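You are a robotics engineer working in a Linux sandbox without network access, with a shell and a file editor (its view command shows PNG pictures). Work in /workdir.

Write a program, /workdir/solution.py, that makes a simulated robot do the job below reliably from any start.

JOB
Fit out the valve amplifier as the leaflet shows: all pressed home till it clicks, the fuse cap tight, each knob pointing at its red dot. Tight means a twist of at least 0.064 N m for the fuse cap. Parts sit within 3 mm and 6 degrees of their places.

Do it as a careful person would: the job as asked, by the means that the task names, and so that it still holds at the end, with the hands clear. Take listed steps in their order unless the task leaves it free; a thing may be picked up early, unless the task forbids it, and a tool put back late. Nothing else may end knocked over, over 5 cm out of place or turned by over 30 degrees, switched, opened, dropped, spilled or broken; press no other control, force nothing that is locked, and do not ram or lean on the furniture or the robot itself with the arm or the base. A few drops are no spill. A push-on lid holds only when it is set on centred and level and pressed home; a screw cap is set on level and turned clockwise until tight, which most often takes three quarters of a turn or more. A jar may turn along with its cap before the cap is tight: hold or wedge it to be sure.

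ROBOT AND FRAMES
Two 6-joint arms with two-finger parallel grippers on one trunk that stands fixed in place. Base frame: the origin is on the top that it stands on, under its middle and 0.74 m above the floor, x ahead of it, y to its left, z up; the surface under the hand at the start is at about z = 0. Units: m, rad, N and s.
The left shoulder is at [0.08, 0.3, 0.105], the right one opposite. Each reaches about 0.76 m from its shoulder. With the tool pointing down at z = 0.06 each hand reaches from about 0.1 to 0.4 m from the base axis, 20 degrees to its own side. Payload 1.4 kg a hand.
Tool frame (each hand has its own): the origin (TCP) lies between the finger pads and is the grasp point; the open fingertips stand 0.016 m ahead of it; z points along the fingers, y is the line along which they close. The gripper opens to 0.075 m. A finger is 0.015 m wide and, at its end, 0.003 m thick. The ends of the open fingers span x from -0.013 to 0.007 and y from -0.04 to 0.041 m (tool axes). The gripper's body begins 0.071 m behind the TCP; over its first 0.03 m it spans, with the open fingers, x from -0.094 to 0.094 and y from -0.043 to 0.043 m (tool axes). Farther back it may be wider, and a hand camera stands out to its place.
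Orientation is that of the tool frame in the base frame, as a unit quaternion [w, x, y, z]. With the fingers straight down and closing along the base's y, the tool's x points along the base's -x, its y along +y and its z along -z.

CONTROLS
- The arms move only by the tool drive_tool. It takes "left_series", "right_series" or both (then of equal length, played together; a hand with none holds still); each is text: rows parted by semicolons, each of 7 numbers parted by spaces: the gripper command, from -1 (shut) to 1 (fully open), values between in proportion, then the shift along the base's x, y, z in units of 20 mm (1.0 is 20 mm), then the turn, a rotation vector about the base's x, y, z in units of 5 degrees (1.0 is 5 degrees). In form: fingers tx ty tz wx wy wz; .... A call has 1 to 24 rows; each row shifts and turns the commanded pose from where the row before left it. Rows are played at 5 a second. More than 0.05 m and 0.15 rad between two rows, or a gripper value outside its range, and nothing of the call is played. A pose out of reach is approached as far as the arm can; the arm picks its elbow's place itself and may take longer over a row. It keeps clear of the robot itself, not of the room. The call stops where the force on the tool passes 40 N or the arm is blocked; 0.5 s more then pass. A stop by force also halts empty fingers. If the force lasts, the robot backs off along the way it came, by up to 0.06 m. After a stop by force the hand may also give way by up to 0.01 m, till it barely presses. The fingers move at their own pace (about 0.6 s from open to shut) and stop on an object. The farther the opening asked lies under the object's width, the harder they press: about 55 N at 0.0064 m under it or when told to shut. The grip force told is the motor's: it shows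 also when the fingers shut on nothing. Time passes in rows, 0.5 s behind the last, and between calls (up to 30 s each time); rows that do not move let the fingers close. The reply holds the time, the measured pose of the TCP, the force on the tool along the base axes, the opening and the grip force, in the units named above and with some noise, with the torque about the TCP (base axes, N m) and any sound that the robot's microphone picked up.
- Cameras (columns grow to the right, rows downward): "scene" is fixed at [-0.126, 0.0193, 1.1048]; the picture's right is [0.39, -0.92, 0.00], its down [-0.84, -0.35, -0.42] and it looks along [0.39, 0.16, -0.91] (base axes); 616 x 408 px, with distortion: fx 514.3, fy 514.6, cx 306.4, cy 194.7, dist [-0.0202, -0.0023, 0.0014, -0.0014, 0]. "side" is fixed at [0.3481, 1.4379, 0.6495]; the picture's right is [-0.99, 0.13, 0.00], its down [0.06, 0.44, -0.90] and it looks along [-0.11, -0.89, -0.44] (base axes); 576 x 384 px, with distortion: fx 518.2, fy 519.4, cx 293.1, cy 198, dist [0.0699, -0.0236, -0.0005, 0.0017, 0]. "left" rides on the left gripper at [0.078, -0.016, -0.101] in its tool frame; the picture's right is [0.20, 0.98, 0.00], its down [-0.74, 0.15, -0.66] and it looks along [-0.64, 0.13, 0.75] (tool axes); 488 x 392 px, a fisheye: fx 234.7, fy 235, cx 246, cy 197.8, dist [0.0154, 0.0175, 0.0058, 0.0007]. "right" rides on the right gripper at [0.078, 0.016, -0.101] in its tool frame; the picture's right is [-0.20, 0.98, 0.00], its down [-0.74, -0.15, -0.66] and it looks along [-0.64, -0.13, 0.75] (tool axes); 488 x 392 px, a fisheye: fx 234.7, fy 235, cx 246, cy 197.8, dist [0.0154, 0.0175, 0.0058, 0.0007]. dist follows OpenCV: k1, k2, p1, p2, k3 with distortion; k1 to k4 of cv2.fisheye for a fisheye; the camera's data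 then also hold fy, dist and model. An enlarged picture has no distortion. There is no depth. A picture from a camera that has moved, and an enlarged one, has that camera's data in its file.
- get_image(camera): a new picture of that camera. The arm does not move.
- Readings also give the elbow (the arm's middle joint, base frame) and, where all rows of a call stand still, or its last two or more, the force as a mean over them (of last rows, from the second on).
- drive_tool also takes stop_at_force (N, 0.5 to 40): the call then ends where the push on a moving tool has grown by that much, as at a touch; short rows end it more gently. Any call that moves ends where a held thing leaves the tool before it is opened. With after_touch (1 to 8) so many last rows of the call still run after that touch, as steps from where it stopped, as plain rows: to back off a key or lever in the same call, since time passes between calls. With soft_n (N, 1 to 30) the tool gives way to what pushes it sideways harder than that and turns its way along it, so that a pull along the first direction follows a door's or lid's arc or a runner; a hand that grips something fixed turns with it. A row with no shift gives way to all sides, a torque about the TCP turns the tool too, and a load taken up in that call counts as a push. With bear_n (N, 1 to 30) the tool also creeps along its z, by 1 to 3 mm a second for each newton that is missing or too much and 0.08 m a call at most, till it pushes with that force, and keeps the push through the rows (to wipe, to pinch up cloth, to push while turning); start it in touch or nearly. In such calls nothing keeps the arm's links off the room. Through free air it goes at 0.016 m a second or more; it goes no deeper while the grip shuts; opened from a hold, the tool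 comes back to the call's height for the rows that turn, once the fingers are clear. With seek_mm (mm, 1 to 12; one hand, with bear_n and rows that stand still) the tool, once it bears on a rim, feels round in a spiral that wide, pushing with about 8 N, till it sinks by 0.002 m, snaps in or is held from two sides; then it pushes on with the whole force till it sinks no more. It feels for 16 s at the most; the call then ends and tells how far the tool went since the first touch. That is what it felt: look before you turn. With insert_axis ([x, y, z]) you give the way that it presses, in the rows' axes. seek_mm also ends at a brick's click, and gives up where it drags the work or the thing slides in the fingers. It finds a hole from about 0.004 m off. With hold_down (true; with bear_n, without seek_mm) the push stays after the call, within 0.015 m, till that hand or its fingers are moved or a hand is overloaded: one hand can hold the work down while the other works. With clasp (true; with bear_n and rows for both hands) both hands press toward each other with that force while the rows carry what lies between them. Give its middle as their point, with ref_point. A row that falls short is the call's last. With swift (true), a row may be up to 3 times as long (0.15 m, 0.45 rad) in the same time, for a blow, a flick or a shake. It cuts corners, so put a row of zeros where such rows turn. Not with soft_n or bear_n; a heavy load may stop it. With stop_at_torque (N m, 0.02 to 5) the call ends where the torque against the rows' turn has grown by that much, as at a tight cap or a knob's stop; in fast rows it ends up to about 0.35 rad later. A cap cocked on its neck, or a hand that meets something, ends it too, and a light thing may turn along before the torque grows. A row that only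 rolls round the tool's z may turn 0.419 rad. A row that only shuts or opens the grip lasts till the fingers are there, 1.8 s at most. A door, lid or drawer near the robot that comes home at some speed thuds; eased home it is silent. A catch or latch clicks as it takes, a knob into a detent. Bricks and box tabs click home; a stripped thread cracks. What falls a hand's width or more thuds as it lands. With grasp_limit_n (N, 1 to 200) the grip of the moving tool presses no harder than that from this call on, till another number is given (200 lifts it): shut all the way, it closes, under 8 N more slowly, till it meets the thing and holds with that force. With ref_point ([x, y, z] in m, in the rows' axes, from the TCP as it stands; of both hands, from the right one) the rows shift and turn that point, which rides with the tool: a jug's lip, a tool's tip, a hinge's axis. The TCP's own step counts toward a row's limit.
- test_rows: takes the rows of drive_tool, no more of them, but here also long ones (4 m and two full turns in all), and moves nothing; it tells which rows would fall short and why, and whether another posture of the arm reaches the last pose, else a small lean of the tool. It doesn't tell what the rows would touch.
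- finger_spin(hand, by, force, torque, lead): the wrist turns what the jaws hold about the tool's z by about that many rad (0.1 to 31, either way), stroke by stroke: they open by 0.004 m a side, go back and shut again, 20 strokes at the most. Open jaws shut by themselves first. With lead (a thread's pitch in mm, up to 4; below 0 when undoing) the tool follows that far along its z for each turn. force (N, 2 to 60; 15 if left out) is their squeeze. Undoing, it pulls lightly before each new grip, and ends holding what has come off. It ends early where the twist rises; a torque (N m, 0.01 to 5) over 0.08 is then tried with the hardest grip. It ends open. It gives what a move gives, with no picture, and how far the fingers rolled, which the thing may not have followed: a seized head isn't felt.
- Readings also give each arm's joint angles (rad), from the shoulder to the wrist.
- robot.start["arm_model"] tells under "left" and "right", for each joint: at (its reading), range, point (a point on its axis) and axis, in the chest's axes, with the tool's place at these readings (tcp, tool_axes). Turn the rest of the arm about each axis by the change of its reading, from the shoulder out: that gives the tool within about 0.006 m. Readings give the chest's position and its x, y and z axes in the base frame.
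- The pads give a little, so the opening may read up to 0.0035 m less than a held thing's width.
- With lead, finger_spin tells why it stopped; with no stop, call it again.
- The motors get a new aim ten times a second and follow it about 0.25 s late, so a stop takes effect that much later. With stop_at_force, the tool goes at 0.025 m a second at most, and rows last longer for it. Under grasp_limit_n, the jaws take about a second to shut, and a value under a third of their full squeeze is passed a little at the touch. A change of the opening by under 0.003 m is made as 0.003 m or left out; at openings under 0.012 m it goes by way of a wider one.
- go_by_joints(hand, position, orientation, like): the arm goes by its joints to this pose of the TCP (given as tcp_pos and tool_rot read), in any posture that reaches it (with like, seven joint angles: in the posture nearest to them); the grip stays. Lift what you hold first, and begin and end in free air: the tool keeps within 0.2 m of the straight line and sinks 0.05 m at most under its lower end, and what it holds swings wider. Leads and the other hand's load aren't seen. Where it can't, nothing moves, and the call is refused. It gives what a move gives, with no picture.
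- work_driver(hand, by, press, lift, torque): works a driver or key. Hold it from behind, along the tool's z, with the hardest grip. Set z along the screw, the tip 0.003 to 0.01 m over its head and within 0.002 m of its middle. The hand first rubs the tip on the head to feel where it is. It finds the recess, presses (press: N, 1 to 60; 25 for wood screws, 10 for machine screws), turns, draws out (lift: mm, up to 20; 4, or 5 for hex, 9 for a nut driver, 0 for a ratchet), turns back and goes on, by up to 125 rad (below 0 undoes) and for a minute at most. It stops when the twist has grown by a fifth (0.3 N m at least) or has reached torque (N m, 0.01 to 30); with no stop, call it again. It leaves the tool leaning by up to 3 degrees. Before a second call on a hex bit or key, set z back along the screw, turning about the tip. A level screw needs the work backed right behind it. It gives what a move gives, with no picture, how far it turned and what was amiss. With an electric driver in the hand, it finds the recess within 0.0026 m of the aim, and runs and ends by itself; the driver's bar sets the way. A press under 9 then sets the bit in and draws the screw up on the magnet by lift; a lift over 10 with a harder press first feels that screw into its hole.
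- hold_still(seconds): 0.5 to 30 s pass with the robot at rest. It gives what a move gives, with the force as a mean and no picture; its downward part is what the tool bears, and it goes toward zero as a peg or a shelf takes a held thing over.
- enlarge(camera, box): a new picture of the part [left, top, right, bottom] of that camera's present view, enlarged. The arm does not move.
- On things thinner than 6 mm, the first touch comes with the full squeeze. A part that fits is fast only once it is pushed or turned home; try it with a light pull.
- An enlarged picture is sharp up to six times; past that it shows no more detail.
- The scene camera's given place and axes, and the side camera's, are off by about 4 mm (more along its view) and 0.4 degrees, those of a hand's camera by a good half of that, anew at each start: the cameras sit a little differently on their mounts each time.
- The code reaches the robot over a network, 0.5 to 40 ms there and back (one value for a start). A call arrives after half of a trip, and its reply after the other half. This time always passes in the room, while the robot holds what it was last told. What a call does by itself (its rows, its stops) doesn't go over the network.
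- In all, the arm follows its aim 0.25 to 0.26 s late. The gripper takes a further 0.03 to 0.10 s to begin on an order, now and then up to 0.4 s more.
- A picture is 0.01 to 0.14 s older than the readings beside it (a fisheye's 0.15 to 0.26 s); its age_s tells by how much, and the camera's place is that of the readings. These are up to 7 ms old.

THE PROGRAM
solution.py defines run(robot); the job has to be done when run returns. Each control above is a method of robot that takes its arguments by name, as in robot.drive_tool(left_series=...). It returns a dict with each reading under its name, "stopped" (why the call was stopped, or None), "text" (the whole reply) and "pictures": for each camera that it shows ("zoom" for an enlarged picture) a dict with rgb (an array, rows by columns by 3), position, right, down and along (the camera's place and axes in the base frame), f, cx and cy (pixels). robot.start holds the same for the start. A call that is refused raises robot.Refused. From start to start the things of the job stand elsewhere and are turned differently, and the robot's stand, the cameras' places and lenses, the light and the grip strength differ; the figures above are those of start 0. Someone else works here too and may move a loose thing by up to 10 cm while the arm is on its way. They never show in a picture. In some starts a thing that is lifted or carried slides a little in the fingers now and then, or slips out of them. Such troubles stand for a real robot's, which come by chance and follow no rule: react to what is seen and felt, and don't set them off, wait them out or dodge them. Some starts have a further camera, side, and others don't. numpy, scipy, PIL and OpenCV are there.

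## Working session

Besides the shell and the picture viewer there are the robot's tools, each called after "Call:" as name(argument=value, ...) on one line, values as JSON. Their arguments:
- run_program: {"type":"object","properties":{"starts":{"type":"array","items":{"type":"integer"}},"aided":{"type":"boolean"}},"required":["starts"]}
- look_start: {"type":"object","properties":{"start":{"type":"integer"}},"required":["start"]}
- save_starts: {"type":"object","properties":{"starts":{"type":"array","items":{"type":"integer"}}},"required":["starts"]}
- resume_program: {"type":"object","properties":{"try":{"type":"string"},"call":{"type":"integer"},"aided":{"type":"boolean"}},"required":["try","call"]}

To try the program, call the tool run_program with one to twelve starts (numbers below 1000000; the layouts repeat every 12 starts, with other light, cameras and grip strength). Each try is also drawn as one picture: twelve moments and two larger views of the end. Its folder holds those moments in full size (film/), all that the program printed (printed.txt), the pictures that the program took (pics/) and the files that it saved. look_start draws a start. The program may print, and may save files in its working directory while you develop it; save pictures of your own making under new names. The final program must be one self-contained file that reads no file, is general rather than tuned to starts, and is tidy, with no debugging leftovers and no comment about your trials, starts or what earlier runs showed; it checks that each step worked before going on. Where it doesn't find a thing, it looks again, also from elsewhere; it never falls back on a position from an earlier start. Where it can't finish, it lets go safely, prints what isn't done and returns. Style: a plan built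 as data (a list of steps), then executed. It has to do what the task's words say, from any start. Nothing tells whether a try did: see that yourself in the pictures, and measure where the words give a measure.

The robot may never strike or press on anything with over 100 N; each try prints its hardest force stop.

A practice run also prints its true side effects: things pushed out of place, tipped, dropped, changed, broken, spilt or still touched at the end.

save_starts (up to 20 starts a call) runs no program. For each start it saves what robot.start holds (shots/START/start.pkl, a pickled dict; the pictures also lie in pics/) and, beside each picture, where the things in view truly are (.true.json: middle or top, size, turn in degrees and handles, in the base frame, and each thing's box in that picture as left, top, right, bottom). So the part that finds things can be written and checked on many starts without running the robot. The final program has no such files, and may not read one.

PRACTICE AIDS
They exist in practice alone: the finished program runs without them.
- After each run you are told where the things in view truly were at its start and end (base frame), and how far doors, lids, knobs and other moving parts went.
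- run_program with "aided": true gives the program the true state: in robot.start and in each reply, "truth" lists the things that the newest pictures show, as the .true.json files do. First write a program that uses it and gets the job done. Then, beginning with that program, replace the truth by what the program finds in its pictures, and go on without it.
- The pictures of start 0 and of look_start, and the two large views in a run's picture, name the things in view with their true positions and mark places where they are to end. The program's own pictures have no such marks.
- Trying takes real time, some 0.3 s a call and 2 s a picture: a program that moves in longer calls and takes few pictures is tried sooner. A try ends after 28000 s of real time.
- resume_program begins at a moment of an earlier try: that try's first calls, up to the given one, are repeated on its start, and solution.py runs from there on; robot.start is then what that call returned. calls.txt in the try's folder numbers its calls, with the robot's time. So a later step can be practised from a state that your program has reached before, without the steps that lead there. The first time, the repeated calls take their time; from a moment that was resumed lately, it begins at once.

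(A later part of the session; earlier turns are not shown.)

```bash
cd /workdir; cat src/e_kinematics.py src/f_arm.py
```

```text
# ---------------------------------------------------------------- the arm's geometry and its reading errors

LINKS = [((0, 0, 0), 2), ((0.02, 0, 0), 1), ((0, 0, 0.264), 1), ((-0.06, 0, 0.245), 1), ((0, 0, 0.074), 0), ((0, 0, 0), 2)]
TCP = np.array([0.044, 0, 0.1664])
LOWEST = np.array([-2.58, -1.536, 0.42, -1.536, -1.536, -2.059])
HIGHEST = np.array([2.58, 2.059, 3.054, 1.536, 1.536, 2.059])
STIFFNESS = np.array([80.0, 80.0, 80.0, 10.0, 10.0, 10.0])


def chain(base, q):
    """The frames of the six joints and of the tool, for one posture or a stack of them."""
    frames = [frame(p=base)]
    for k, (step, axis) in enumerate(LINKS):
        frames.append(frames[-1] @ frame(turn(axis, q[..., k]), step))
    return frames[1:] + [frames[-1] @ frame(p=TCP)]


def solve(base, T):
    """The joint angles for a tool pose or a stack of them. Out of reach, the elbow is bent the wrong way."""
    R = T[..., :3, :3]
    x, y, z = np.moveaxis(T[..., :3, 3] - R @ TCP - base, -1, 0)
    pan = np.arctan2(y, x)
    L = turn(2, -pan) @ R
    pitch = np.arctan2(L[..., 0, 2], L[..., 2, 2]) % (2 * np.pi)
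    r, z = np.hypot(x, y) - 0.02 - 0.074 * np.sin(pitch), z - 0.074 * np.cos(pitch)
    upper, fore = 0.264, np.hypot(0.06, 0.245)
    cosine = (r * r + z * z - upper ** 2 - fore ** 2) / (2 * upper * fore)
    bend = np.arccos(cosine.clip(-1, 1)) - 10 * np.maximum(cosine - 1, 0)
    shoulder = np.arctan2(r, z) - np.arctan2(fore * np.sin(bend), upper + fore * np.cos(bend))
    elbow = bend + np.arctan2(0.06, 0.245)
    return np.stack([pan, shoulder, elbow, pitch - shoulder - elbow, -np.arcsin(L[..., 1, 2].clip(-1, 1)),
                     np.arctan2(L[..., 1, 0], L[..., 1, 1])], -1)


def slack(q):
    """How far (rad) a posture is from the nearest joint limit."""
    return np.minimum(q - LOWEST, HIGHEST - q).min(-1)


def self_gap(base, q):
    """About how far the hand is from where the controller keeps it off the arm's foot and upper arm and the mast."""
    frames = chain((0, 0, base[2]), q)
    corners = [(-55, 36, -41, 0), (-55, -36, -41, 0), (-10, 36, -41, 0), (-10, -36, -41, 0), (89, 0, -103, -11),
               (0, 24, 16, -14), (0, -24, 16, -14)]
    corners = np.array(corners) * MM
    points = corners[:, :3] @ frames[-1][..., :3, :3].swapaxes(-1, -2) + frames[-1][..., None, :3, 3]
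    shoulder, upper = frames[1][..., None, :3, 3], frames[1][..., None, :3, 2]
    gaps = [norm(points - points.clip((0, 0, 0), (0, 0, 0.088))) - 0.093,
            norm(points - points.clip((-0.035, -0.103, 0), (0.029, 0.103, 0.043))) - 0.03,
            norm(np.cross(points - shoulder, upper)) - 0.051,
            norm(points[..., :2] + base[:2]) - 0.057]
    return (np.min(gaps, 0) - corners[:, 3]).min(-1)


def pointing(yaw, lean):
    """The tool's axes with the fingers down and the camera looking along yaw, the fingers leaning that way."""
    return turn(2, yaw) @ turn(1, np.pi - lean)


def levers(q, point):
    """Each joint's torque under a unit force that pulls a point of the tool downward."""
    frames = chain((0, 0, 0), q)
    point = frames[-1][..., :3, :] @ (*point, 1)
    return -np.stack([np.cross(F[..., :3, axis], point - F[..., :3, 3])[..., 2]
                      for F, (_, axis) in zip(frames, LINKS)], -1)


def pushing(q, force):
    """What to ask of the soft joints for the tool to push down with a force while they stay at q."""
    return q + force * levers(q, (0, 0, 0)) / STIFFNESS


def sag(q, flex):
    """How far each joint gives under the arm's weight, which acts about at the hand."""
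    return flex * levers(q, (-0.03, 0, -0.1))


def true_tool(base, q, error):
    """The tool's true pose. The error holds the joints' offsets and flex, the stand's shift and a local rest."""
    offsets, flex, stand, rest = error.reshape(4, 6)
    return frame(p=base) @ nudge(stand) @ chain((0, 0, 0), q + offsets + sag(q, flex))[-1] @ nudge(rest)


def read_posture(base, T, error):
    """The joint readings at which the tool truly has the pose T."""
    offsets, flex, stand, rest = error.reshape(4, 6)
    q = solve((0, 0, 0), inv(frame(p=base) @ nudge(stand)) @ T @ inv(nudge(rest))) - offsets
    return q - sag(q - sag(q, flex), flex)


class Belief:
    """A Kalman filter over named groups of numbers: each arm's errors and each thing's place."""

    def __init__(self):
        self.mean, self.spread, self.index = np.zeros(0), np.zeros((0, 0)), {}

    def __getitem__(self, name):
        return self.mean[self.index[name]]

    def set(self, name, mean, sizes):
        if name not in self.index:
            self.index[name] = len(self.mean) + np.arange(len(mean))
            self.mean, self.spread = np.pad(self.mean, (0, len(mean))), np.pad(self.spread, (0, len(mean)))
        self.fade(self.index[name], 0.0, sizes)
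        self.mean[self.index[name]] = mean

    def fade(self, index, keep, sizes):
        self.mean[index] *= keep
        self.spread[index] *= keep
        self.spread[:, index] *= keep
        self.loosen(index, np.sqrt(1 - keep ** 2) * np.asarray(sizes))

    def loosen(self, index, sizes):
        self.spread[index, index] += np.square(sizes)

    def expect(self, model, names):
        """The pose that a model of these groups predicts, its slope by all numbers, and its spread."""
        values = [self[name] for name in names]
        pose, slope = model(*values), np.zeros((6, len(self.mean)))
        for k, name in enumerate(names):
            for step, column in zip(1e-6 * np.eye(len(values[k])), self.index[name]):
                slope[:, column] = twist(inv(pose) @ model(*values[:k], values[k] + step, *values[k + 1:])) / 1e-6
        return pose, slope, slope @ self.spread @ slope.T + 1e-10 * np.eye(6)

    def correct(self, model, names, pose, spread):
        """Takes in a pose and its spread, both found with the expected ones as their prior."""
        _, slope, before = self.expect(model, names)
        gain = self.spread @ slope.T @ np.linalg.inv(before)
        for _ in range(3):
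            self.mean += gain @ twist(inv(model(*[self[name] for name in names])) @ pose)
        self.spread -= gain @ (before - spread) @ gain.T


# ---------------------------------------------------------------- driving an arm

OPEN = 0.075
RAISED = (0, 1.45, 1.45)
REST_SIZES = np.r_[[1.2 * MM] * 3, [0.5 * DEG] * 3]
ERROR_MEAN = np.r_[np.zeros(6), 0, 0.017, 0.023, 0.008, 0, 0, 0.005, 0, 0.001, 0, -0.9 * DEG, 0, np.zeros(6)]
ERROR_SIZES = np.r_[np.array([0.4, 0.7, 1.3, 1.6, 2.0, 2.0]) * DEG, 0, 0.008, 0.01, 0.01, 0.01, 0,
                    [20 * MM] * 3, [0.5 * DEG] * 3, REST_SIZES]


def step_between(A, B):
    return np.r_[B[:3, 3] - A[:3, 3], rotvec(B[:3, :3] @ A[:3, :3].T)]


class Arm:
    """One arm. Postures are in joint readings; tool poses are true ones, as far as the belief knows them."""

    def __init__(self, robot, side, belief):
        self.robot, self.side, self.belief = robot, side, belief
        self.sign = 1 if side == "left" else -1
        self.base = np.array([0.06, 0.3 * self.sign, 0.105])
        self.parked = np.array([2.2 * self.sign, -0.05, 1.25, 1.45, 0, 0])
        self.camera, self.mount = Camera(robot, side), camera_mount(side)
        self.mount_spread = spread_of((2.3, 2.3, 4.5), (0.25, 0.25, 0.25))
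        self.opening, self.q, self.aimed, self.clicked, self.shunned = OPEN, None, None, False, []
        belief.set(side, ERROR_MEAN, ERROR_SIZES)
        self.read(robot.start)
        self.trust_start()

    def trust_start(self):
        """At the start the TCP's place is read well, though its axes are not."""
        def place(error):
            return frame(p=true_tool(self.base, self.q, error)[:3, 3])
        expected, _, before = self.belief.expect(place, [self.side])
        gain = before @ np.linalg.inv(before + (3 * MM) ** 2 * np.eye(6))
        step = gain @ twist(inv(expected) @ frame(p=self.reading[:3, 3]))
        self.belief.correct(place, [self.side], expected @ nudge(step), before - gain @ before)

    def read(self, reply):
        w, x, y, z = reply[self.side + "_tool_rot"]
        self.reading = frame(Rotation.from_quat([x, y, z, w]).as_matrix(), reply[self.side + "_tcp_pos"])
        self.width = reply[self.side + "_gripper_width"]
        self.torque = reply[self.side + "_ft_torque"][2]
        for sound in re.findall(r"snap|pop", " ".join(re.findall(r"heard:.*", reply.get("text", "")))):
            self.clicked = sound == "snap"
        before, self.q = self.q, solve(self.base, self.reading)
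        if before is not None:
            keep = np.exp(-0.03 - norm(self.q - before) / 0.8)
            self.belief.fade(self.belief.index[self.side][-6:], keep, REST_SIZES)
        return reply

    @property
    def tool(self):
        return self.tool_at(self.q)

    @property
    def eye(self):
        return self.tool @ self.mount

    def tool_at(self, q):
        return true_tool(self.base, q, self.belief[self.side])

    def posture_for(self, tool):
        return read_posture(self.base, tool, self.belief[self.side])

    def series(self, steps):
        """The rows for steps of (shift, rotation vector) in the base's axes."""
        grip = np.clip(2 * self.opening / OPEN - 1, -1, 1)
        rows = [" ".join(f"{v:.4f}" for v in (grip, *step[:3] / 0.02, *step[3:] / (5 * DEG))) for step in steps]
        return {self.side + "_series": ";".join(rows)}

    def drive(self, steps, **options):
        for k in range(0, len(steps), 24):
            reply = self.read(self.robot.drive_tool(**self.series(steps[k:k + 24]), **options))
            if reply["stopped"]:
                self.aimed = None
                raise Failure(f"the {self.side} arm was stopped: {reply['stopped']}")

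    def allows(self, q):
        """Whether the controller lets the hand go to a posture, and a little nearer to the robot's body."""
        if self_gap(self.base, q) > 0.045:
            return True
        high = np.r_[q[0], RAISED, 0, 0]
        poses = list(chain(self.base, np.r_[np.linspace(self.q, high, 10), np.linspace(high, q, 10)[1:]])[-1])
        nearest = min(self.base[:2], np.zeros(2), key=lambda foot: norm(foot - poses[-1][:2, 3]))
        poses.append(shift(*0.007 * unit(nearest - poses[-1][:2, 3]), 0) @ poses[-1])
        reply = self.robot.test_rows(**self.series([step_between(A, B) for A, B in zip(poses, poses[1:])]))
        return f"{len(poses) - 1} (" not in reply["text"]

    def wait(self, rows=1, **options):
        self.drive(np.zeros((rows, 6)), **options)

    def set_opening(self, opening, **options):
        self.opening = opening
        self.wait(2, **options)

    def follow(self, readings):
        self.aimed = None
        self.drive([step_between(A, B) for A, B in zip([self.reading, *readings], readings)])

    def glide(self, *postures):
        """Goes through the postures, straight in the joints."""
        readings = []
        for a, b in zip([self.q, *postures], postures):
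            for count in itertools.count(1):
                poses = chain(self.base, np.linspace(a, b, count + 1))[-1]
                turned = norm(rotvec(poses[1:, :3, :3] @ poses[:-1, :3, :3].transpose(0, 2, 1)))
                if turned.max() < 0.12 and norm(np.diff(poses[:, :3, 3], axis=0)).max() < 0.03:
                    break
            readings += list(poses[1:])
        self.follow(readings)

    def slide(self, tool, pace=0.012):
        """Goes straight to a tool pose."""
        q = self.posture_for(tool)
        if slack(q) < -0.05:
            raise Failure("a pose is out of reach")
        goal = chain(self.base, q)[-1]
        way, turned = goal[:3, 3] - self.reading[:3, 3], rotvec(goal[:3, :3] @ self.reading[:3, :3].T)
        count = int(max(norm(way) / pace, norm(turned) / 0.08)) + 1
        self.follow([frame(rotmat(turned * k) @ self.reading[:3, :3], self.reading[:3, 3] + way * k)
                     for k in np.arange(1, count + 1) / count])

    def rise(self, height, pace=0.012):
        """Goes straight up by height, or as far as the arm reaches."""
        for share in (1.0, 0.8, 0.6, 0.4, 0.2):
            if slack(self.posture_for(above(self.tool, share * height))) > -0.02:
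                return self.slide(above(self.tool, share * height), pace)

    def reach(self, tool, near=0.6 * MM, tries=4):
        """Goes to a tool pose and makes up for the joints' friction. Gives how far off it ends."""
        for _ in range(tries):
            self.slide(tool)
            miss = twist(inv(self.tool) @ tool)
            if norm(miss[:3]) < near and norm(miss[3:]) < near / 0.05:
                break
        return norm(miss[:3])

    def lean(self, tools, force, trim=np.zeros(3)):
        """Goes through tool poses while pushing straight down: each soft joint is set off as far as it will give."""
        q = self.posture_for(np.array(tools))
        if slack(q).min() < -0.1:
            raise Failure("a pose is out of reach")
        goals = chain(self.base, pushing(q, force))[-1]
        first = step_between(self.reading if self.aimed is None else self.aimed, goals[0]) + np.r_[trim, 0, 0, 0]
        count = int(max(norm(first[:3]) / 0.005, norm(first[3:]) / 0.08)) + 1
        steps = [first / count] * count + [step_between(A, B) for A, B in zip(goals, goals[1:])]
        self.drive(steps + [np.zeros(6)] * 2)
        self.aimed = goals[-1]

    def relax(self):
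        """Takes all load off what the hand holds or touches."""
        for _ in range(2):
            self.lean([self.tool], 0)

    def mean_torque(self, count):
        """The torque on the tool about the vertical, as a mean of several readings."""
        readings = []
        for _ in range(count):
            self.wait()
            readings.append(self.torque)
        return np.mean(readings)

    def find_mount(self):
        """Refines where the camera sits on the hand from how it sees the empty fingers."""
        shape, prior = hand_shape(self.width), inv(self.mount)
        wide = self.camera.wide()
        close = self.camera.close_up(wide, apply(prior, shape.creases[:, 0]))
        carry = carry_spread(self.mount)
        fit = fit_shape([close, wide], shape, prior, carry @ self.mount_spread @ carry.T)
        if fit.share > 0.4:
            self.mount, carry = inv(fit.pose), carry_spread(fit.pose)
            self.mount_spread = carry @ fit.spread @ carry.T + spread_of((0.2, 0.2, 0.2), (0, 0, 0))
```

```bash
cd /workdir; cat src/g_bench.py; cat src/i_work.py
```

```text
# ---------------------------------------------------------------- what stands on the table

class Part:
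    """A part of the kit. Its pose is given on its parent: a body, an arm's tool, or (when lost) the base."""

    def __init__(self, part_kind, parent, pose):
        self.kind, self.parent, self.pose = part_kind, parent, pose
        self.fitted, self.times_taken = False, 0


class Bench:
    """What is known of the things on the table."""

    def __init__(self, belief):
        self.belief, self.bodies = belief, []
        self.parts = [Part(part_kind, body, shift(*np.array(place) * MM)) for part_kind, body, *place in STOCK]
        self.add(TABLE, np.zeros(3), np.zeros(3))

    def add(self, body, place, sizes):
        self.bodies = [other for other in self.bodies if other is not body] + [body]
        self.belief.set(body.name, place, sizes)

    def move(self, part, parent, pose):
        if part.parent in self.bodies and part.parent not in STANDS:
            self.bodies.remove(part.parent)
        part.parent, part.pose = parent, pose

    def single_out(self, part, place, rest, sizes):
        """Makes a part a body of its own, whose place is learnt by itself."""
        self.move(part, Body(f"{part.kind.name} {self.parts.index(part)}", Shape(), rest, None), frame())
        self.add(part.parent, place, sizes)

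    def pose(self, body):
        if isinstance(body, Arm):
            return body.tool
        return frame() if body is None else flat(*self.belief[body.name]) @ body.rest

    def pose_of(self, thing):
        return self.pose(thing.parent) @ thing.pose

    def parts_on(self, parent, but=()):
        return [part for part in self.parts if part.parent is parent and part not in but]

    def dressed(self, body, but=()):
        """A body with its loose parts; the fitted ones and those left out only hide what is behind them."""
        shape = Shape().add(body.shape, frame())
        for part in self.parts_on(body):
            shape.add(bulk(part.kind) if part.fitted or part in but else part.kind.shape, part.pose)
        return shape

    def landmarks(self, body):
        points = self.dressed(body).creases[:, 0]
        return apply(self.pose(body), points[::max(len(points) // 150, 1)])

    def solids(self, but=()):
        """The bodies with the bulk of their parts, as (shape, pose)."""
        found = []
        for body in self.bodies:
            shape = Shape().add(body.shape, frame())
            for part in self.parts_on(body, but):
                shape.add(bulk(part.kind), part.pose)
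            if body not in but and (len(shape.tubes) or shape.hulls):
                found.append((shape, self.pose(body)))
        return found

    def obstacles(self, arm, but=()):
        return self.solids(but) + [(Shape().post(60, -300 * arm.sign, 65, 0, 450), frame())]

    def covers(self, eye, arm=None, but=()):
        """What may hide things from a camera, as (shape, pose in the camera's frame, margin)."""
        found = [(shape, inv(eye) @ pose, 1.5 * MM) for shape, pose in self.solids([TABLE, *but])]
        if arm:
            found.append((hand_solid(arm.width), inv(arm.mount), MM))
            found += [(bulk(part.kind), inv(arm.mount) @ part.pose, MM) for part in self.parts_on(arm, but)]
        return found

    def sight(self, arm, body, pictures, but=(), start=None, enough=None):
        """Finds a body with its parts in a hand's pictures, and learns from it where body and hand are."""
        def model(error, place):
            return inv(true_tool(arm.base, arm.q, error) @ arm.mount) @ flat(*place) @ body.rest

        names = [arm.side, body.name]
        prior, _, spread = self.belief.expect(model, names)
        fit = fit_shape(pictures, self.dressed(body, but), prior, spread, self.covers(arm.eye, arm, [body]), start)
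        share, count = (0.33, 100) if body in STANDS else (0.24, 20)
        seen = fit.share > (enough or share) and fit.count > count
        if seen:
            self.belief.correct(model, names, fit.pose, fit.spread)
        return seen

    def gauge(self, arm, part, pictures):
        """Whether a part may be at the place where it is thought to be, and by what motion it is off."""
        prior, covers = inv(arm.eye) @ self.pose_of(part), self.covers(arm.eye, arm, [part])
        fit = fit_shape(pictures[::-1], part.kind.shape, prior, spread_of((1.2, 1.2, 1.2), (1.5, 1.5, 4)), covers)
        hidden = visible_edges(pictures[-1], part.kind.shape, fit.pose, covers).share < 0.4
        return hidden or fit.share > 0.24, twist(inv(prior) @ fit.pose)

    def lose(self, part):
        self.move(part, None, self.pose_of(part))

    def take_bearings(self, arm, picture):
        """Learns where the hand is from whichever large body it sees best."""
        views = [(outlook(arm, arm.tool[None], self.landmarks(body))[0] - norm(self.pose(body)[:3, 3] - arm.tool[:3, 3]),
                  body) for body in STANDS if body in self.bodies]
        for view, body in sorted(views, key=lambda pair: -pair[0]):
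            if view > 0.15 and self.sight(arm, body, [picture]):
                break


# ---------------------------------------------------------------- choosing poses and ways

def clearances(arm, postures, balls, solids):
    """For each posture and each solid, the least distance from the hand and forearm to it."""
    if len(postures) > 100:
        return np.concatenate([clearances(arm, some, balls, solids) for some in np.array_split(postures, 2)])
    frames = chain(arm.base, postures)
    tools = arm.tool_at(postures)
    points = np.einsum("nij,pj->npi", tools[:, :3, :3], balls[:, :3]) + tools[:, None, :3, 3]
    elbow, wrist, knuckle = (F[:, :3, 3] for F in frames[2:5])
    links = np.stack([knuckle, wrist, (2 * wrist + elbow) / 3, (wrist + 2 * elbow) / 3], 1)
    points, radii = np.concatenate([points, links], 1), np.r_[balls[:, 3], [0.055] * 4]
    return np.concatenate([(shape.gaps(apply(inv(pose), points.reshape(-1, 3))).reshape(-1, *points.shape[:2])
                            - radii).min(2) for shape, pose in solids]).T


def crowding(gaps, wanted):
    return (np.maximum(1 - gaps / wanted, 0) ** 2).sum(-1)


HIGH_POSTURES = [(-0.2, 1.35, 1.45), (-0.7, 1.7, 1.45), (-0.5, 1.0, 1.45)]


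def route(arm, goal, balls, solids):
    """Postures that lead to goal: as short a way as keeps well off everything."""
    def raised(q, high, share):
        return np.r_[q[0], q[1:4] + share * (np.array(high) - q[1:4]), q[4:]]

    ways = [[goal]]
    for high, share in itertools.product(HIGH_POSTURES, (0.35, 0.7, 1.0)):
        ways.append([raised(arm.q, high, share), raised(goal, high, share), goal])
    best, least = None, np.inf
    for way in ways:
        legs = list(zip([arm.q, *way], way))
        length = sum(abs(b - a).max() for a, b in legs)
        if length < least:
            path = np.concatenate([np.linspace(a, b, int(abs(b - a).max() / 0.05) + 2) for a, b in legs])
            gaps = clearances(arm, path, balls, solids)
            cost = length + 3 * crowding(gaps, 0.03).sum()
            if cost < least and (gaps > np.minimum(3 * MM, gaps[[0, -1]].min(0) - MM)).all():
                best, least = way, cost
    if best is None:
        raise Failure("no free way")
    return best


def outlook(arm, tools, points):
    """How well the camera sees these points beside the fingers, from 0 to about 1, for each tool pose."""
    local = np.einsum("nji,npj->npi", tools[:, :3, :3], points - tools[:, None, :3, 3])
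    rays = unit(local - arm.mount[:3, 3])
    across, down, ahead = np.moveaxis(rays @ arm.mount[:3, :3], -1, 0)
    tips = arm.mount[:3, 3] + rays * (0.11 / np.maximum(rays[..., 2:], 0.05))
    free = (tips[..., 0] > 0.008) | ((abs(tips[..., 1]) > 0.04) & (tips[..., 0] > -0.05))
    return np.sqrt((free & (abs(across) < 0.75) & (abs(down) < 0.66) & (ahead > 0)).mean(1))


def rate(arm, tools, lifts, opening, solids, landmarks=None, force=0.0):
    """A cost for working at each tool pose and these heights above it; infinite where it can't be done."""
    postures = np.stack([arm.posture_for(above(tools, lift)) for lift in lifts], 1)
    cost, good = np.full(len(tools), np.inf), np.flatnonzero(slack(postures).min(1) > 0.03)
    if len(good):
        postures = postures[good]
        asked = np.concatenate([postures, pushing(postures[:, :1], force)], 1)
        room, inner = slack(asked).min(1), self_gap(arm.base, asked).min(1)
        gaps = clearances(arm, postures.reshape(-1, 6), hand_balls(opening), solids)
        gaps = gaps.reshape(len(good), len(lifts), -1).min(1)
        cost[good] = (4 * crowding(gaps, 0.016) + 3 * crowding(room[:, None], 0.2) + 10 * crowding(inner[:, None], 0.03)
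                      + 0.1 * postures[:, 0, 5] ** 2 + 0.3 * np.maximum(postures[:, 0, 1] - 0.5, 0)
                      + sum(4 * np.exp(-(norm(postures[:, 0] - q) / 0.4) ** 2) for q in arm.shunned)
                      + np.where((gaps.min(1) < MM) | (room < 0) | (inner < 0), np.inf, 0))
        if landmarks is not None:
            cost[good] += 1.5 * (1 - outlook(arm, tools[good], landmarks))
    return cost


# ---------------------------------------------------------------- the job

STRONGEST_PUSH = 37
TIGHT = 0.064
RUNNING_GRIP = 35
STROKE = np.arange(16) * 5 * DEG
AWKWARD = 7
CLEAR_HEIGHT = 0.23


class Fitter(Handler):
    """The robot as it fits the amplifier out."""

    def __init__(self, robot):
        super().__init__(robot)
        self.tries_left = 0

    def press(self, way):
        """Pushes a part in, harder and harder, until it clicks."""
        if way.part.kind is KNOB:
            for _ in range(2):
                self.watch(way)
                self.push(way, LIGHT)
        force = LIGHT
        while not way.arm.clicked and force < STRONGEST_PUSH:
            force = min(force + 2, STRONGEST_PUSH)
            try:
                self.push(way, force)
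            except Failure:
                break
        self.push(way, force / 2)
        if not way.arm.clicked:
            raise Failure(f"the {way.part.kind.name} does not click home")

    def drop_in(self, way):
        """Sees to it that a part that slides in freely is all the way down."""
        for force in (4, 7, 10, 5):
            self.push(way, force)
        if self.offset(way)[2] > 0.003:
            raise Failure(f"the {way.part.kind.name} does not go down")

    def start_thread(self, way):
        """Gives the cap as much of a first stroke as the hand has room for."""
        self.push(way, 4)
        if self.offset(way)[2] > 0.002:
            raise Failure("the fuse cap does not go onto its neck")
        tools = np.array([self.aim(way, 0, -angle) for angle in STROKE])
        cost = rate(way.arm, tools, (0, 0.03), way.part.kind.width + PLAY, self.bench.obstacles(way.arm))
        room = np.argmin(np.r_[cost < cost[0] + 4, False])
        if room:
            way.arm.lean(tools[:room], LIGHT)

    def wrench(self, place):
        """The best arm and hold for turning the cap through whole strokes."""
        cap, options = next(part for part in self.bench.parts if part.kind is CAP), []
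        holds = frame(turn(2, YAWS))[:, None] @ grasps(CAP, True)
        for arm in self.arms:
            cost = rate(arm, self.bench.pose_of(place) @ holds.reshape(-1, 4, 4), (0, 0.03), CAP.width + PLAY,
                        self.bench.obstacles(arm, [cap]), self.bench.landmarks(CHASSIS), 3).reshape(holds.shape[:2])
            cost = np.max([np.roll(cost, k, 0) for k in range(round(STROKE[-1] / YAWS[1]) + 1)], 0)
            cost += 20 * np.arccos(-holds[..., 2, 2].clip(-1, 1)) ** 2
            hold = holds[np.unravel_index(np.argmin(cost), cost.shape)]
            options.append(Way(cost.min(), arm, cap, hold, place, hold))
        way = min(options, key=lambda option: option.cost)
        if not np.isfinite(way.cost):
            raise Failure("there is no room to turn the fuse cap")
        return way

    def tighten(self, step):
        """Turns the cap clockwise, stroke by stroke, until it stops, and then draws it tight."""
        def tool(angle=0.0):
            return self.bench.pose_of(step.place) @ flat(0, 0, -angle) @ way.grasp

        def go_to(height):
            self.confirm(arm, CHASSIS, [arm.camera.wide()])
            arm.reach(above(tool(), height), tries=3)

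        def take_hold(force):
            arm.reach(tool(), tries=2)
            go_to(0)
            arm.set_opening(0, grasp_limit_n=force)
            arm.wait(3)
            if abs(arm.width - CAP.width) > 0.004:
                raise Failure("the fingers missed the fuse cap")

        def twist_through(angles, force=LIGHT):
            arm.lean([tool(angle) for angle in angles], force)
            return arm.mean_torque(6)

        def let_go():
            arm.relax()
            arm.set_opening(CAP.width + PLAY)

        way = self.wrench(step.place)
        arm, top = way.arm, clear_top(CAP, step.place.pose) + 0.005
        arm.opening = CAP.width + PLAY
        self.approach(arm, above(tool(), top))
        arm.wait()
        self.confirm(arm, CHASSIS, [arm.camera.wide()])
        self.travel(arm, arm.posture_for(above(tool(), top)))
        for height in (top - 0.008, 0):
            arm.wait()
            go_to(height)
        idle = twist_through(STROKE, 0)
        for _ in range(24):
            take_hold(RUNNING_GRIP)
            stopped = twist_through(STROKE) > idle + 0.06
            let_go()
            if stopped:
                take_hold(HARDEST_GRIP)
                tight = any(twist_through([angle]) > idle + TIGHT + 0.04 for angle in np.arange(1, 9) * DEG)
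                let_go()
                if tight:
                    way.part.pose = step.place.pose
                    arm.rise(top)
                    return True
        raise Failure("the fuse cap does not get tight")

    def inspect(self, way):
        """Checks that the part sits at its place, now that the hand has let go."""
        arm, part = way.arm, way.part
        pictures = self.pictures(arm, part)
        self.confirm(arm, CHASSIS, pictures, [part])
        there, miss = self.bench.gauge(arm, part, pictures)
        if not there:
            self.bench.lose(part)
            raise Failure(f"the {part.kind.name} is not at its place")
        if norm(miss[:3]) > 2.8 * MM or norm(miss[3:6 if part.kind is KNOB else 5]) > 4.5 * DEG:
            part.pose = part.pose @ nudge(miss)
            raise Failure(f"the {part.kind.name} does not sit right")

    def fit(self, part, step):
        way = self.bring(part, [step.place])
        way.arm.clicked = False
        self.enter(way)
        step.finish(self, way)
        self.release(way)
        self.inspect(way)
        part.fitted = True

    def put_down(self, part, goal=None):
        """Stands a held part in the stock, handy for its goal, or else lays it on the table."""
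        for find_places in (lambda: self.stopovers(part, goal) if goal else [], lambda: self.homes(part),
                            lambda: self.beds(part)):
            places = find_places()
            if self.best_way([part], places):
                break
        way = self.bring(part, places)
        self.enter(way)
        self.release(way)

    def fetch(self, parts, goal):
        """Takes the handiest part: for fitting it if that can be done well, else for setting it down handier."""
        upright = [part for part in parts if stands(self.bench.pose_of(part))]
        places = [goal] if upright else self.stopovers(parts[0], goal)
        way = self.choose(upright or parts[:1], places)
        for part in upright or parts[:1]:
            if way is None or way.cost > AWKWARD * (1 + part.times_taken + (not upright)):
                others = self.stopovers(part, goal) if upright else self.beds(part)
                other = self.choose([part], others)
                if other and (way is None or other.cost < way.cost):
                    way, places = other, others
        if way is None:
            raise Failure(f"the {parts[0].kind.name} can't be reached")
        self.tries_left = 2 if way.place is goal else 0
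        self.take(way, places)

    def install(self, step):
        """Makes the next move toward fitting one more part, and tells whether it is fitted."""
        held = [part for part in self.bench.parts if part.parent in self.arms]
        if held and self.tries_left:
            self.tries_left -= 1
            self.fit(held[0], step)
            return True
        if held:
            self.put_down(held[0], step.place)
        elif self.bench.parts_on(None):
            self.hunt(self.bench.parts_on(None)[0])
        else:
            self.fetch([part for part in self.bench.parts if part.kind is step.kind and not part.fitted], step.place)
        return False

    def back_off(self):
        """After a mishap, takes the load off each hand and lifts it clear, with whatever it still holds."""
        for arm in self.arms:
            low = arm.tool[2, 3] < CLEAR_HEIGHT - 0.01
            if low:
                arm.shunned.append(arm.q)
            if low or self.bench.parts_on(arm):
                arm.relax()
                if not (self.bench.parts_on(arm) and self.check_grip(arm)):
                    arm.set_opening(max(arm.opening, arm.width + PLAY * (arm.opening == 0)))
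            if low:
                arm.rise(min(0.07, CLEAR_HEIGHT - arm.tool[2, 3]), pace=0.005)

    def carry_out(self, step):
        """Works at a step, through mishaps, until it is done, and tells whether it is."""
        mishaps, stuck = 0, False
        for arm in self.arms:
            arm.shunned.clear()
        for _ in range(40):
            try:
                if stuck:
                    stuck = False
                    self.back_off()
                if self.doubts:
                    self.look_over(self.doubts[0])
                    del self.doubts[0]
                elif step.action(self, step):
                    return True
            except (Failure, self.robot.Refused) as trouble:
                print(f"{step.label}: {trouble}")
                mishaps, stuck = mishaps + 1, True
                if mishaps > 9:
                    break
        return False

    def withdraw(self):
        """Lifts the hands clear, puts down whatever is still held and takes both arms out of the way."""
        for _ in range(3):
            try:
                self.back_off()
                for part in [part for part in self.bench.parts if part.parent in self.arms]:
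                    self.put_down(part)
                return self.park()
            except (Failure, self.robot.Refused) as trouble:
                print(trouble)


def seat(spot, level, entry, catch=None, lead=0.0, force=30):
    """A place on the chassis, given in mm."""
    return Place(CHASSIS, shift(*np.array([*spot, level]) * MM), entry * MM, (catch or entry) * MM, lead * MM, force)


Step = namedtuple("Step", "label kind place finish action", defaults=(Fitter.install,))
PLAN = [
    Step("rectifier valve", RECTIFIER, seat(OCTAL_SOCKETS[2], 11.05, 10, lead=0.8), Fitter.press),
    Step("middle output valve", OUTPUT, seat(OCTAL_SOCKETS[1], 11.05, 10, lead=0.8), Fitter.press),
    Step("left output valve", OUTPUT, seat(OCTAL_SOCKETS[0], 11.05, 10, lead=0.8), Fitter.press),
    Step("inner preamp valve", PREAMP, seat(NOVAL_SOCKETS[1], 11.34, 7, lead=0.8), Fitter.press),
    Step("outer preamp valve", PREAMP, seat(NOVAL_SOCKETS[0], 11.34, 7, lead=0.8), Fitter.press),
    Step("inner shield", SHIELD, seat(NOVAL_SOCKETS[1], 1.7, 60, catch=9.6), Fitter.press),
    Step("outer shield", SHIELD, seat(NOVAL_SOCKETS[0], 1.7, 60, catch=9.6), Fitter.press),
    Step("fuse", FUSE, seat(FUSE_HOLDER, 2.2, 18.2, force=6), Fitter.drop_in),
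    Step("fuse cap", CAP, seat(FUSE_HOLDER, 18, 2.4, force=3), Fitter.start_thread),
    Step("tightening the fuse cap", CAP, seat(FUSE_HOLDER, 13.5, 0), None, Fitter.tighten),
    Step("pilot lens", LENS, seat(LAMP, 2.65, 8.4), Fitter.press),
    Step("left knob", KNOB, seat(SHAFTS[0], 2.64, 11), Fitter.press),
    Step("middle knob", KNOB, seat(SHAFTS[1], 2.64, 11), Fitter.press),
    Step("right knob", KNOB, seat(SHAFTS[2], 2.64, 11), Fitter.press),
]


def run(robot):
    fitter, remaining = Fitter(robot), list(PLAN)
    try:
        fitter.survey()
        while remaining and fitter.carry_out(remaining[0]):
            del remaining[0]
    except (Failure, robot.Refused) as trouble:
        print(trouble)
    fitter.withdraw()
    print("Not done: " + ", ".join(step.label for step in remaining) if remaining else "The amplifier is fitted out.")
```

```bash
cd /workdir; sed -n 1,260p src/h_job.py
```

```text
# ---------------------------------------------------------------- finding things

View = namedtuple("View", "camera picture eye arm")
Find = namedtuple("Find", "likeness view close pose rest")
LOOSE = spread_of((5, 5, 7), (2, 2, 3))
BENCH_AREA = np.array([(0.05, -0.75), (0.5, 0.75)])


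def around(point, reach):
    return np.array([point[:2] - reach, point[:2] + reach])


def overlap(a, b):
    return np.array([np.maximum(a[0], b[0]), np.minimum(a[1], b[1])])


class Scout:
    """The robot as it moves its arms about and looks for things."""

    def __init__(self, robot):
        self.robot, self.belief = robot, Belief()
        self.arms = [Arm(robot, side, self.belief) for side in ("left", "right")]
        self.bench, self.doubts = Bench(self.belief), [BOARD, BLOCK]

    def travel(self, arm, goal):
        held = [np.pad(skin(part.kind, part.pose), ((0, 0), (0, 1))) for part in self.bench.parts_on(arm)]
        balls = np.concatenate([hand_balls(max(arm.opening, arm.width)), *held])
        for _ in range(3):
            arm.glide(*route(arm, goal, balls, self.bench.obstacles(arm)))
            if abs(arm.q - goal).max() < 0.12:
                return
        raise Failure(f"the {arm.side} arm does not get there")

    def park(self, but=None):
        for arm in self.arms:
            if arm is not but and abs(arm.q - arm.parked).max() > 0.15:
                self.travel(arm, arm.parked)

    def vantage(self, spot, eyes=()):
        """Takes a hand to where it looks down on a spot from well above and not from these eyes. Gives that arm."""
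        options, R = [(np.inf, None, None)], pointing(YAWS[:, None], np.arange(-45, 31, 15) * DEG).reshape(-1, 3, 3)
        ring = spot + 0.08 * turn(2, YAWS)[:, 0]
        for arm, far, across, down in itertools.product(self.arms, (0.27, 0.34), (-0.4, 0, 0.4), (-0.5, -0.25)):
            sight = unit(arm.mount[:3, :3] @ (across, down, 1))
            tools, rays = frame(R, spot - R @ (arm.mount[:3, 3] + sight * far)), R @ sight
            cost = rate(arm, tools, [0], OPEN, self.bench.obstacles(arm), ring) + 3 * norm(spot - arm.base)
            cost += sum(8 * np.exp(-(norm(rays - unit(spot - eye[:3, 3])) / 0.45) ** 2) for eye in eyes)
            cost += np.where((tools[:, 2, 3] > spot[2] + 0.1) & (tools[:, 2, 3] > 0.14) & (rays[:, 2] < -0.7),
                             abs(across) - 5 * far - 2 * down + 3 * rays[:, 2], np.inf)
            options.append((cost.min(), arm, arm.posture_for(tools[np.argmin(cost)])))
        cost, arm, posture = min(options, key=lambda option: option[0])
        if np.isfinite(cost):
            self.park(but=arm)
            if not self.bench.parts_on(arm):
                arm.opening = OPEN
            self.travel(arm, posture)
            arm.wait()
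            return arm

    def fixed_views(self, area):
        self.park()
        for name in ("scene", "side"):
            if name in self.robot.start["pictures"]:
                camera = Camera(self.robot, name)
                picture = camera.wide()
                yield View(camera, picture, picture.pose, None), area

    def hand_views(self, area):
        """Views from above that cover an area, from its middle outward."""
        middle, counts = area.mean(0), np.maximum(np.round((area[1] - area[0]) / 0.32 - 0.5), 0)
        spots = middle + 0.16 * np.array(list(itertools.product(*[np.arange(-n, n + 1) for n in counts])))
        spots = np.unique(np.minimum(spots, (0.34, np.inf)), axis=0)
        for spot in spots[np.argsort(norm(spots - middle))]:
            arm = self.vantage(np.r_[spot, 0])
            if arm:
                picture = arm.camera.wide()
                self.bench.take_bearings(arm, picture)
                yield View(arm.camera, picture, arm.eye, arm), overlap(area, around(spot, 0.3))

    def search(self, view, shape, options, but):
        """The best likeness of a shape in a view. The options are (rest, area, yaws, whether a pose is possible)."""
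        back, covers = inv(view.eye), self.bench.covers(view.eye, view.arm, but)
        large = np.ptp(shape.creases[:, 0], axis=0).max() > 0.15
        hints = [(score, flat(*place), rest, possible) for rest, area, yaws, possible in options for score, *place
                 in scan(view.picture, view.eye, shape, rest, area, yaws, 2.5 if large else 1.6)]
        tried = []
        for _, place, rest, possible in sorted(hints, key=lambda hint: -hint[0]):
            pose = place @ rest
            if len(tried) < 30 and possible(pose) and all(
                    norm(pose[:3, 3] - other[:3, 3]) > 0.008 or norm(pose[:3, :3] - other[:3, :3]).max() > 0.25
                    for other in (done @ its_rest for _, done, its_rest in tried)):
                fit = settle([view.picture], shape, back @ pose, back @ pose, LOOSE, covers, (2.5, 1.6, 1.0, 0.8))
                tried.append((likeness(view.picture, shape, fit.pose, covers), place, rest))
        tried.sort(key=lambda hint: -hint[0])
        best, looked = Find(0.0, view, None, None, None), []
        for clear, place, rest in tried:
            if len(looked) < 3 and clear > 0.7 * tried[0][0] and all(norm(place[:3, 3] - p) > 0.02 for p in looked):
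                looked.append(place[:3, 3])
                close = view.camera.close_up(view.picture, apply(back @ place @ rest, 1.2 * shape.creases[:, 0]), 370)
                for quarter in range(4):
                    pose = fit_shape([close], shape, back @ place @ flat(0, 0, quarter * np.pi / 2) @ rest, LOOSE, covers).pose
                    best = max(best, Find(likeness(close, shape, pose, covers), view, close, pose, rest), key=lambda f: f[0])
        return best

    def learn(self, body, find):
        """Takes a found body's place into the belief."""
        view = find.view
        place = place_of(view.eye @ find.pose @ inv(body.rest))
        if view.arm and body is not LEAFLET:
            self.bench.add(body, place, (0.03, 0.03, 8 * DEG))
            self.bench.sight(view.arm, body, [view.picture, find.close], start=find.pose)
        else:
            far = norm(find.pose[:3, 3])
            doubt = (0.003 + 0.006 * far) * far / view.eye[2, 3]
            self.bench.add(body, place, (doubt, doubt, 1.5 * DEG))

    def free(self, points, but):
        return all(shape.gaps(apply(inv(pose), points)).min() > 0 for shape, pose in self.bench.solids(but))

    def locate(self, body, area):
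        """Looks for a large body with the fixed cameras, then with the hands'. Tells whether it was found."""
        def possible(pose):
            return self.free(apply(pose, [(x, y, -0.005) for x in (-0.05, 0, 0.05) for y in (-0.06, 0, 0.06)]), but)

        but = [body, TABLE] + [other for other in self.bench.bodies if other.clear is None]
        for view, part_of_area in itertools.chain(self.fixed_views(area), self.hand_views(area)):
            find = self.search(view, self.bench.dressed(body), [(body.rest, part_of_area, YAWS, possible)], but)
            if find.likeness > body.clear:
                self.learn(body, find)
                return True
        return False

    def look_over(self, body):
        """Looks at a stand from above. Finds it anew if it has been moved, and notes which parts are gone from it."""
        for enough in (0.33, 0.25):
            spot = self.bench.pose(body)[:3, 3]
            arm = self.vantage(spot)
            wide = arm and arm.camera.wide()
            if arm and self.bench.sight(arm, body, [wide], enough=enough):
                break
            if not self.locate(body, around(spot, 0.16)):
                raise Failure(f"the {body.name} is nowhere to be seen")
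        else:
            raise Failure(f"the {body.name} can't be seen from above")
        for part in self.bench.parts_on(body):
            if not part.fitted:
                close = arm.camera.close_up(wide, skin(part.kind, inv(arm.eye) @ self.bench.pose_of(part)))
                if not self.bench.gauge(arm, part, [close])[0]:
                    self.bench.lose(part)

    def rests(self, part_kind, area):
        """Where and how a loose part may stand or lie within an area, as options for a search."""
        def borne(level):
            def possible(pose):
                points = apply(pose, np.outer(np.array([0.15, 0.5, 0.85]) * part_kind.high, UP))
                return self.free(points, []) and not self.free(np.r_[points[1, :2], level - 0.002][None], [])
            return possible

        options = []
        for body in (TABLE, *STANDS):
            level, region = body.rest[2, 3], area
            if body is not TABLE:
                points = apply(self.bench.pose(body), body.shape.creases[:, 0])[:, :2]
                region = overlap(area, (points.min(0), points.max(0)))
            options.append((above(lying(part_kind), level), region, YAWS, borne(level)))
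            if part_kind.low == 0 or body is BLOCK:
                options.append((shift(0, 0, level), region, YAWS[:1], borne(level)))
        return options

    def hunt(self, part):
        """Looks for a lost part from several sides, first near where it was, then farther off."""
        for reach in (0.2, 0.36):
            for view, area in self.hand_views(around(part.pose[:3, 3], reach)):
                find = self.search(view, part.kind.shape, self.rests(part.kind, area), [])
                if find.likeness > (0.18 if part.kind.low else 0.25):
                    if part.kind is KNOB and tilt_of(find.rest) < 0.1:
                        find = find._replace(pose=find.pose @ flat(0, 0, pointer_turn(find.close, find.pose)))
                    self.bench.single_out(part, np.zeros(3), find.rest, np.ones(3))
                    return self.learn(part.parent, find)
        raise Failure(f"the {part.kind.name} is nowhere to be seen")

    def survey(self):
        """Lifts the arms out of the way, gauges the hands' cameras and finds what stands on the table."""
        for arm in self.arms:
            arm.glide(np.r_[arm.q[0], RAISED, 0, 0])
            for opening in (0.045, OPEN):
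                arm.set_opening(opening)
                arm.wait()
                arm.find_mount()
            arm.glide(arm.parked)
        for body in STANDS:
            if not self.locate(body, BENCH_AREA):
                raise Failure(f"the {body.name} is nowhere to be seen")
        self.locate(LEAFLET, np.array([(0.4, -0.75), (0.7, 0.75)]))


# ---------------------------------------------------------------- handling parts

# Where a part is to go. It first meets something at the height entry above there, and has to find
# its way in at the height catch, unless it is within lead of the axis. It may take about this force.
Place = namedtuple("Place", "parent pose entry catch lead force cost", defaults=(0.0, 0.0, 0.0, 0.0, 0.0))
Way = namedtuple("Way", "cost arm part grasp place setting")
PLAY = 0.014
APPROACH = 0.06
LIGHT = 2.0
HARDEST_GRIP = 200
IN_HAND = spread_of((1.2, 0.3, 1.2), (0.4, 2, 0.4))
SLID = spread_of((5, 0.3, 5), (0.4, 8, 0.4))


def stands(pose):
    return tilt_of(pose) < 30 * DEG


def from_above(grasp):
    return tilt_of(grasp) > 142 * DEG


def grasps(part_kind, upright):
    """The tool's poses on a part that are worth trying, each of them to be turned about its axis."""
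    if upright:
        return frame(pointing(0, np.arange(-30, 31, 10) * DEG), (0, 0, part_kind.hold))
    R = pointing(0, np.r_[-120:-40:5, 45:125:5] * DEG)
    heights = (min(0.9 * part_kind.high, part_kind.hold + 0.006), 0.33 * part_kind.high)
    return np.concatenate([frame(R, (0, 0, z)) for z in heights]) @ shift(0, 0, min(part_kind.radius - 0.0197, 0))


def opening_for(part_kind, upright):
    return (part_kind.width if upright else 2 * part_kind.radius) + PLAY


def clear_top(part_kind, pose):
    """How far the hand must rise from its hold for the fingertips to stand well above the part."""
    return 0.028 + (part_kind.high - part_kind.hold if stands(pose) else part_kind.radius)


def centred(pose):
    """A held part's pose, moved into the plane midway between the fingers."""
    return frame(swing(pose[:3, 2], unit(pose[:3, 2] * (1, 0, 1))) @ pose[:3, :3], pose[:3, 3] * (1, 0, 1))


class Handler(Scout):
    """The robot as it picks parts up and sets them down."""

    def best_way(self, parts, places):
        """The best arm, part, grasp, place and setting-down there; None if there is none."""
        bench, best = self.bench, Way(np.inf, *[None] * 5)
        for arm, part in itertools.product(self.arms, parts):
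            if part.parent in self.arms and part.parent is not arm:
                continue
            pose, solids = bench.pose_of(part), bench.obstacles(arm, [part])
            holds = inv(part.pose)[None] if part.parent is arm else grasps(part.kind, stands(pose))
            opening = opening_for(part.kind, from_above(holds[0]))
            holds = frame(turn(2, YAWS))[:, None] @ holds
            if part.parent is arm:
                taking = np.where(YAWS == 0, 0, np.inf)[:, None]
            else:
                top = clear_top(part.kind, pose)
                taking = rate(arm, pose @ holds.reshape(-1, 4, 4), (0, top / 2, top), opening, solids,
                              bench.landmarks(part.parent)).reshape(holds.shape[:2])
```

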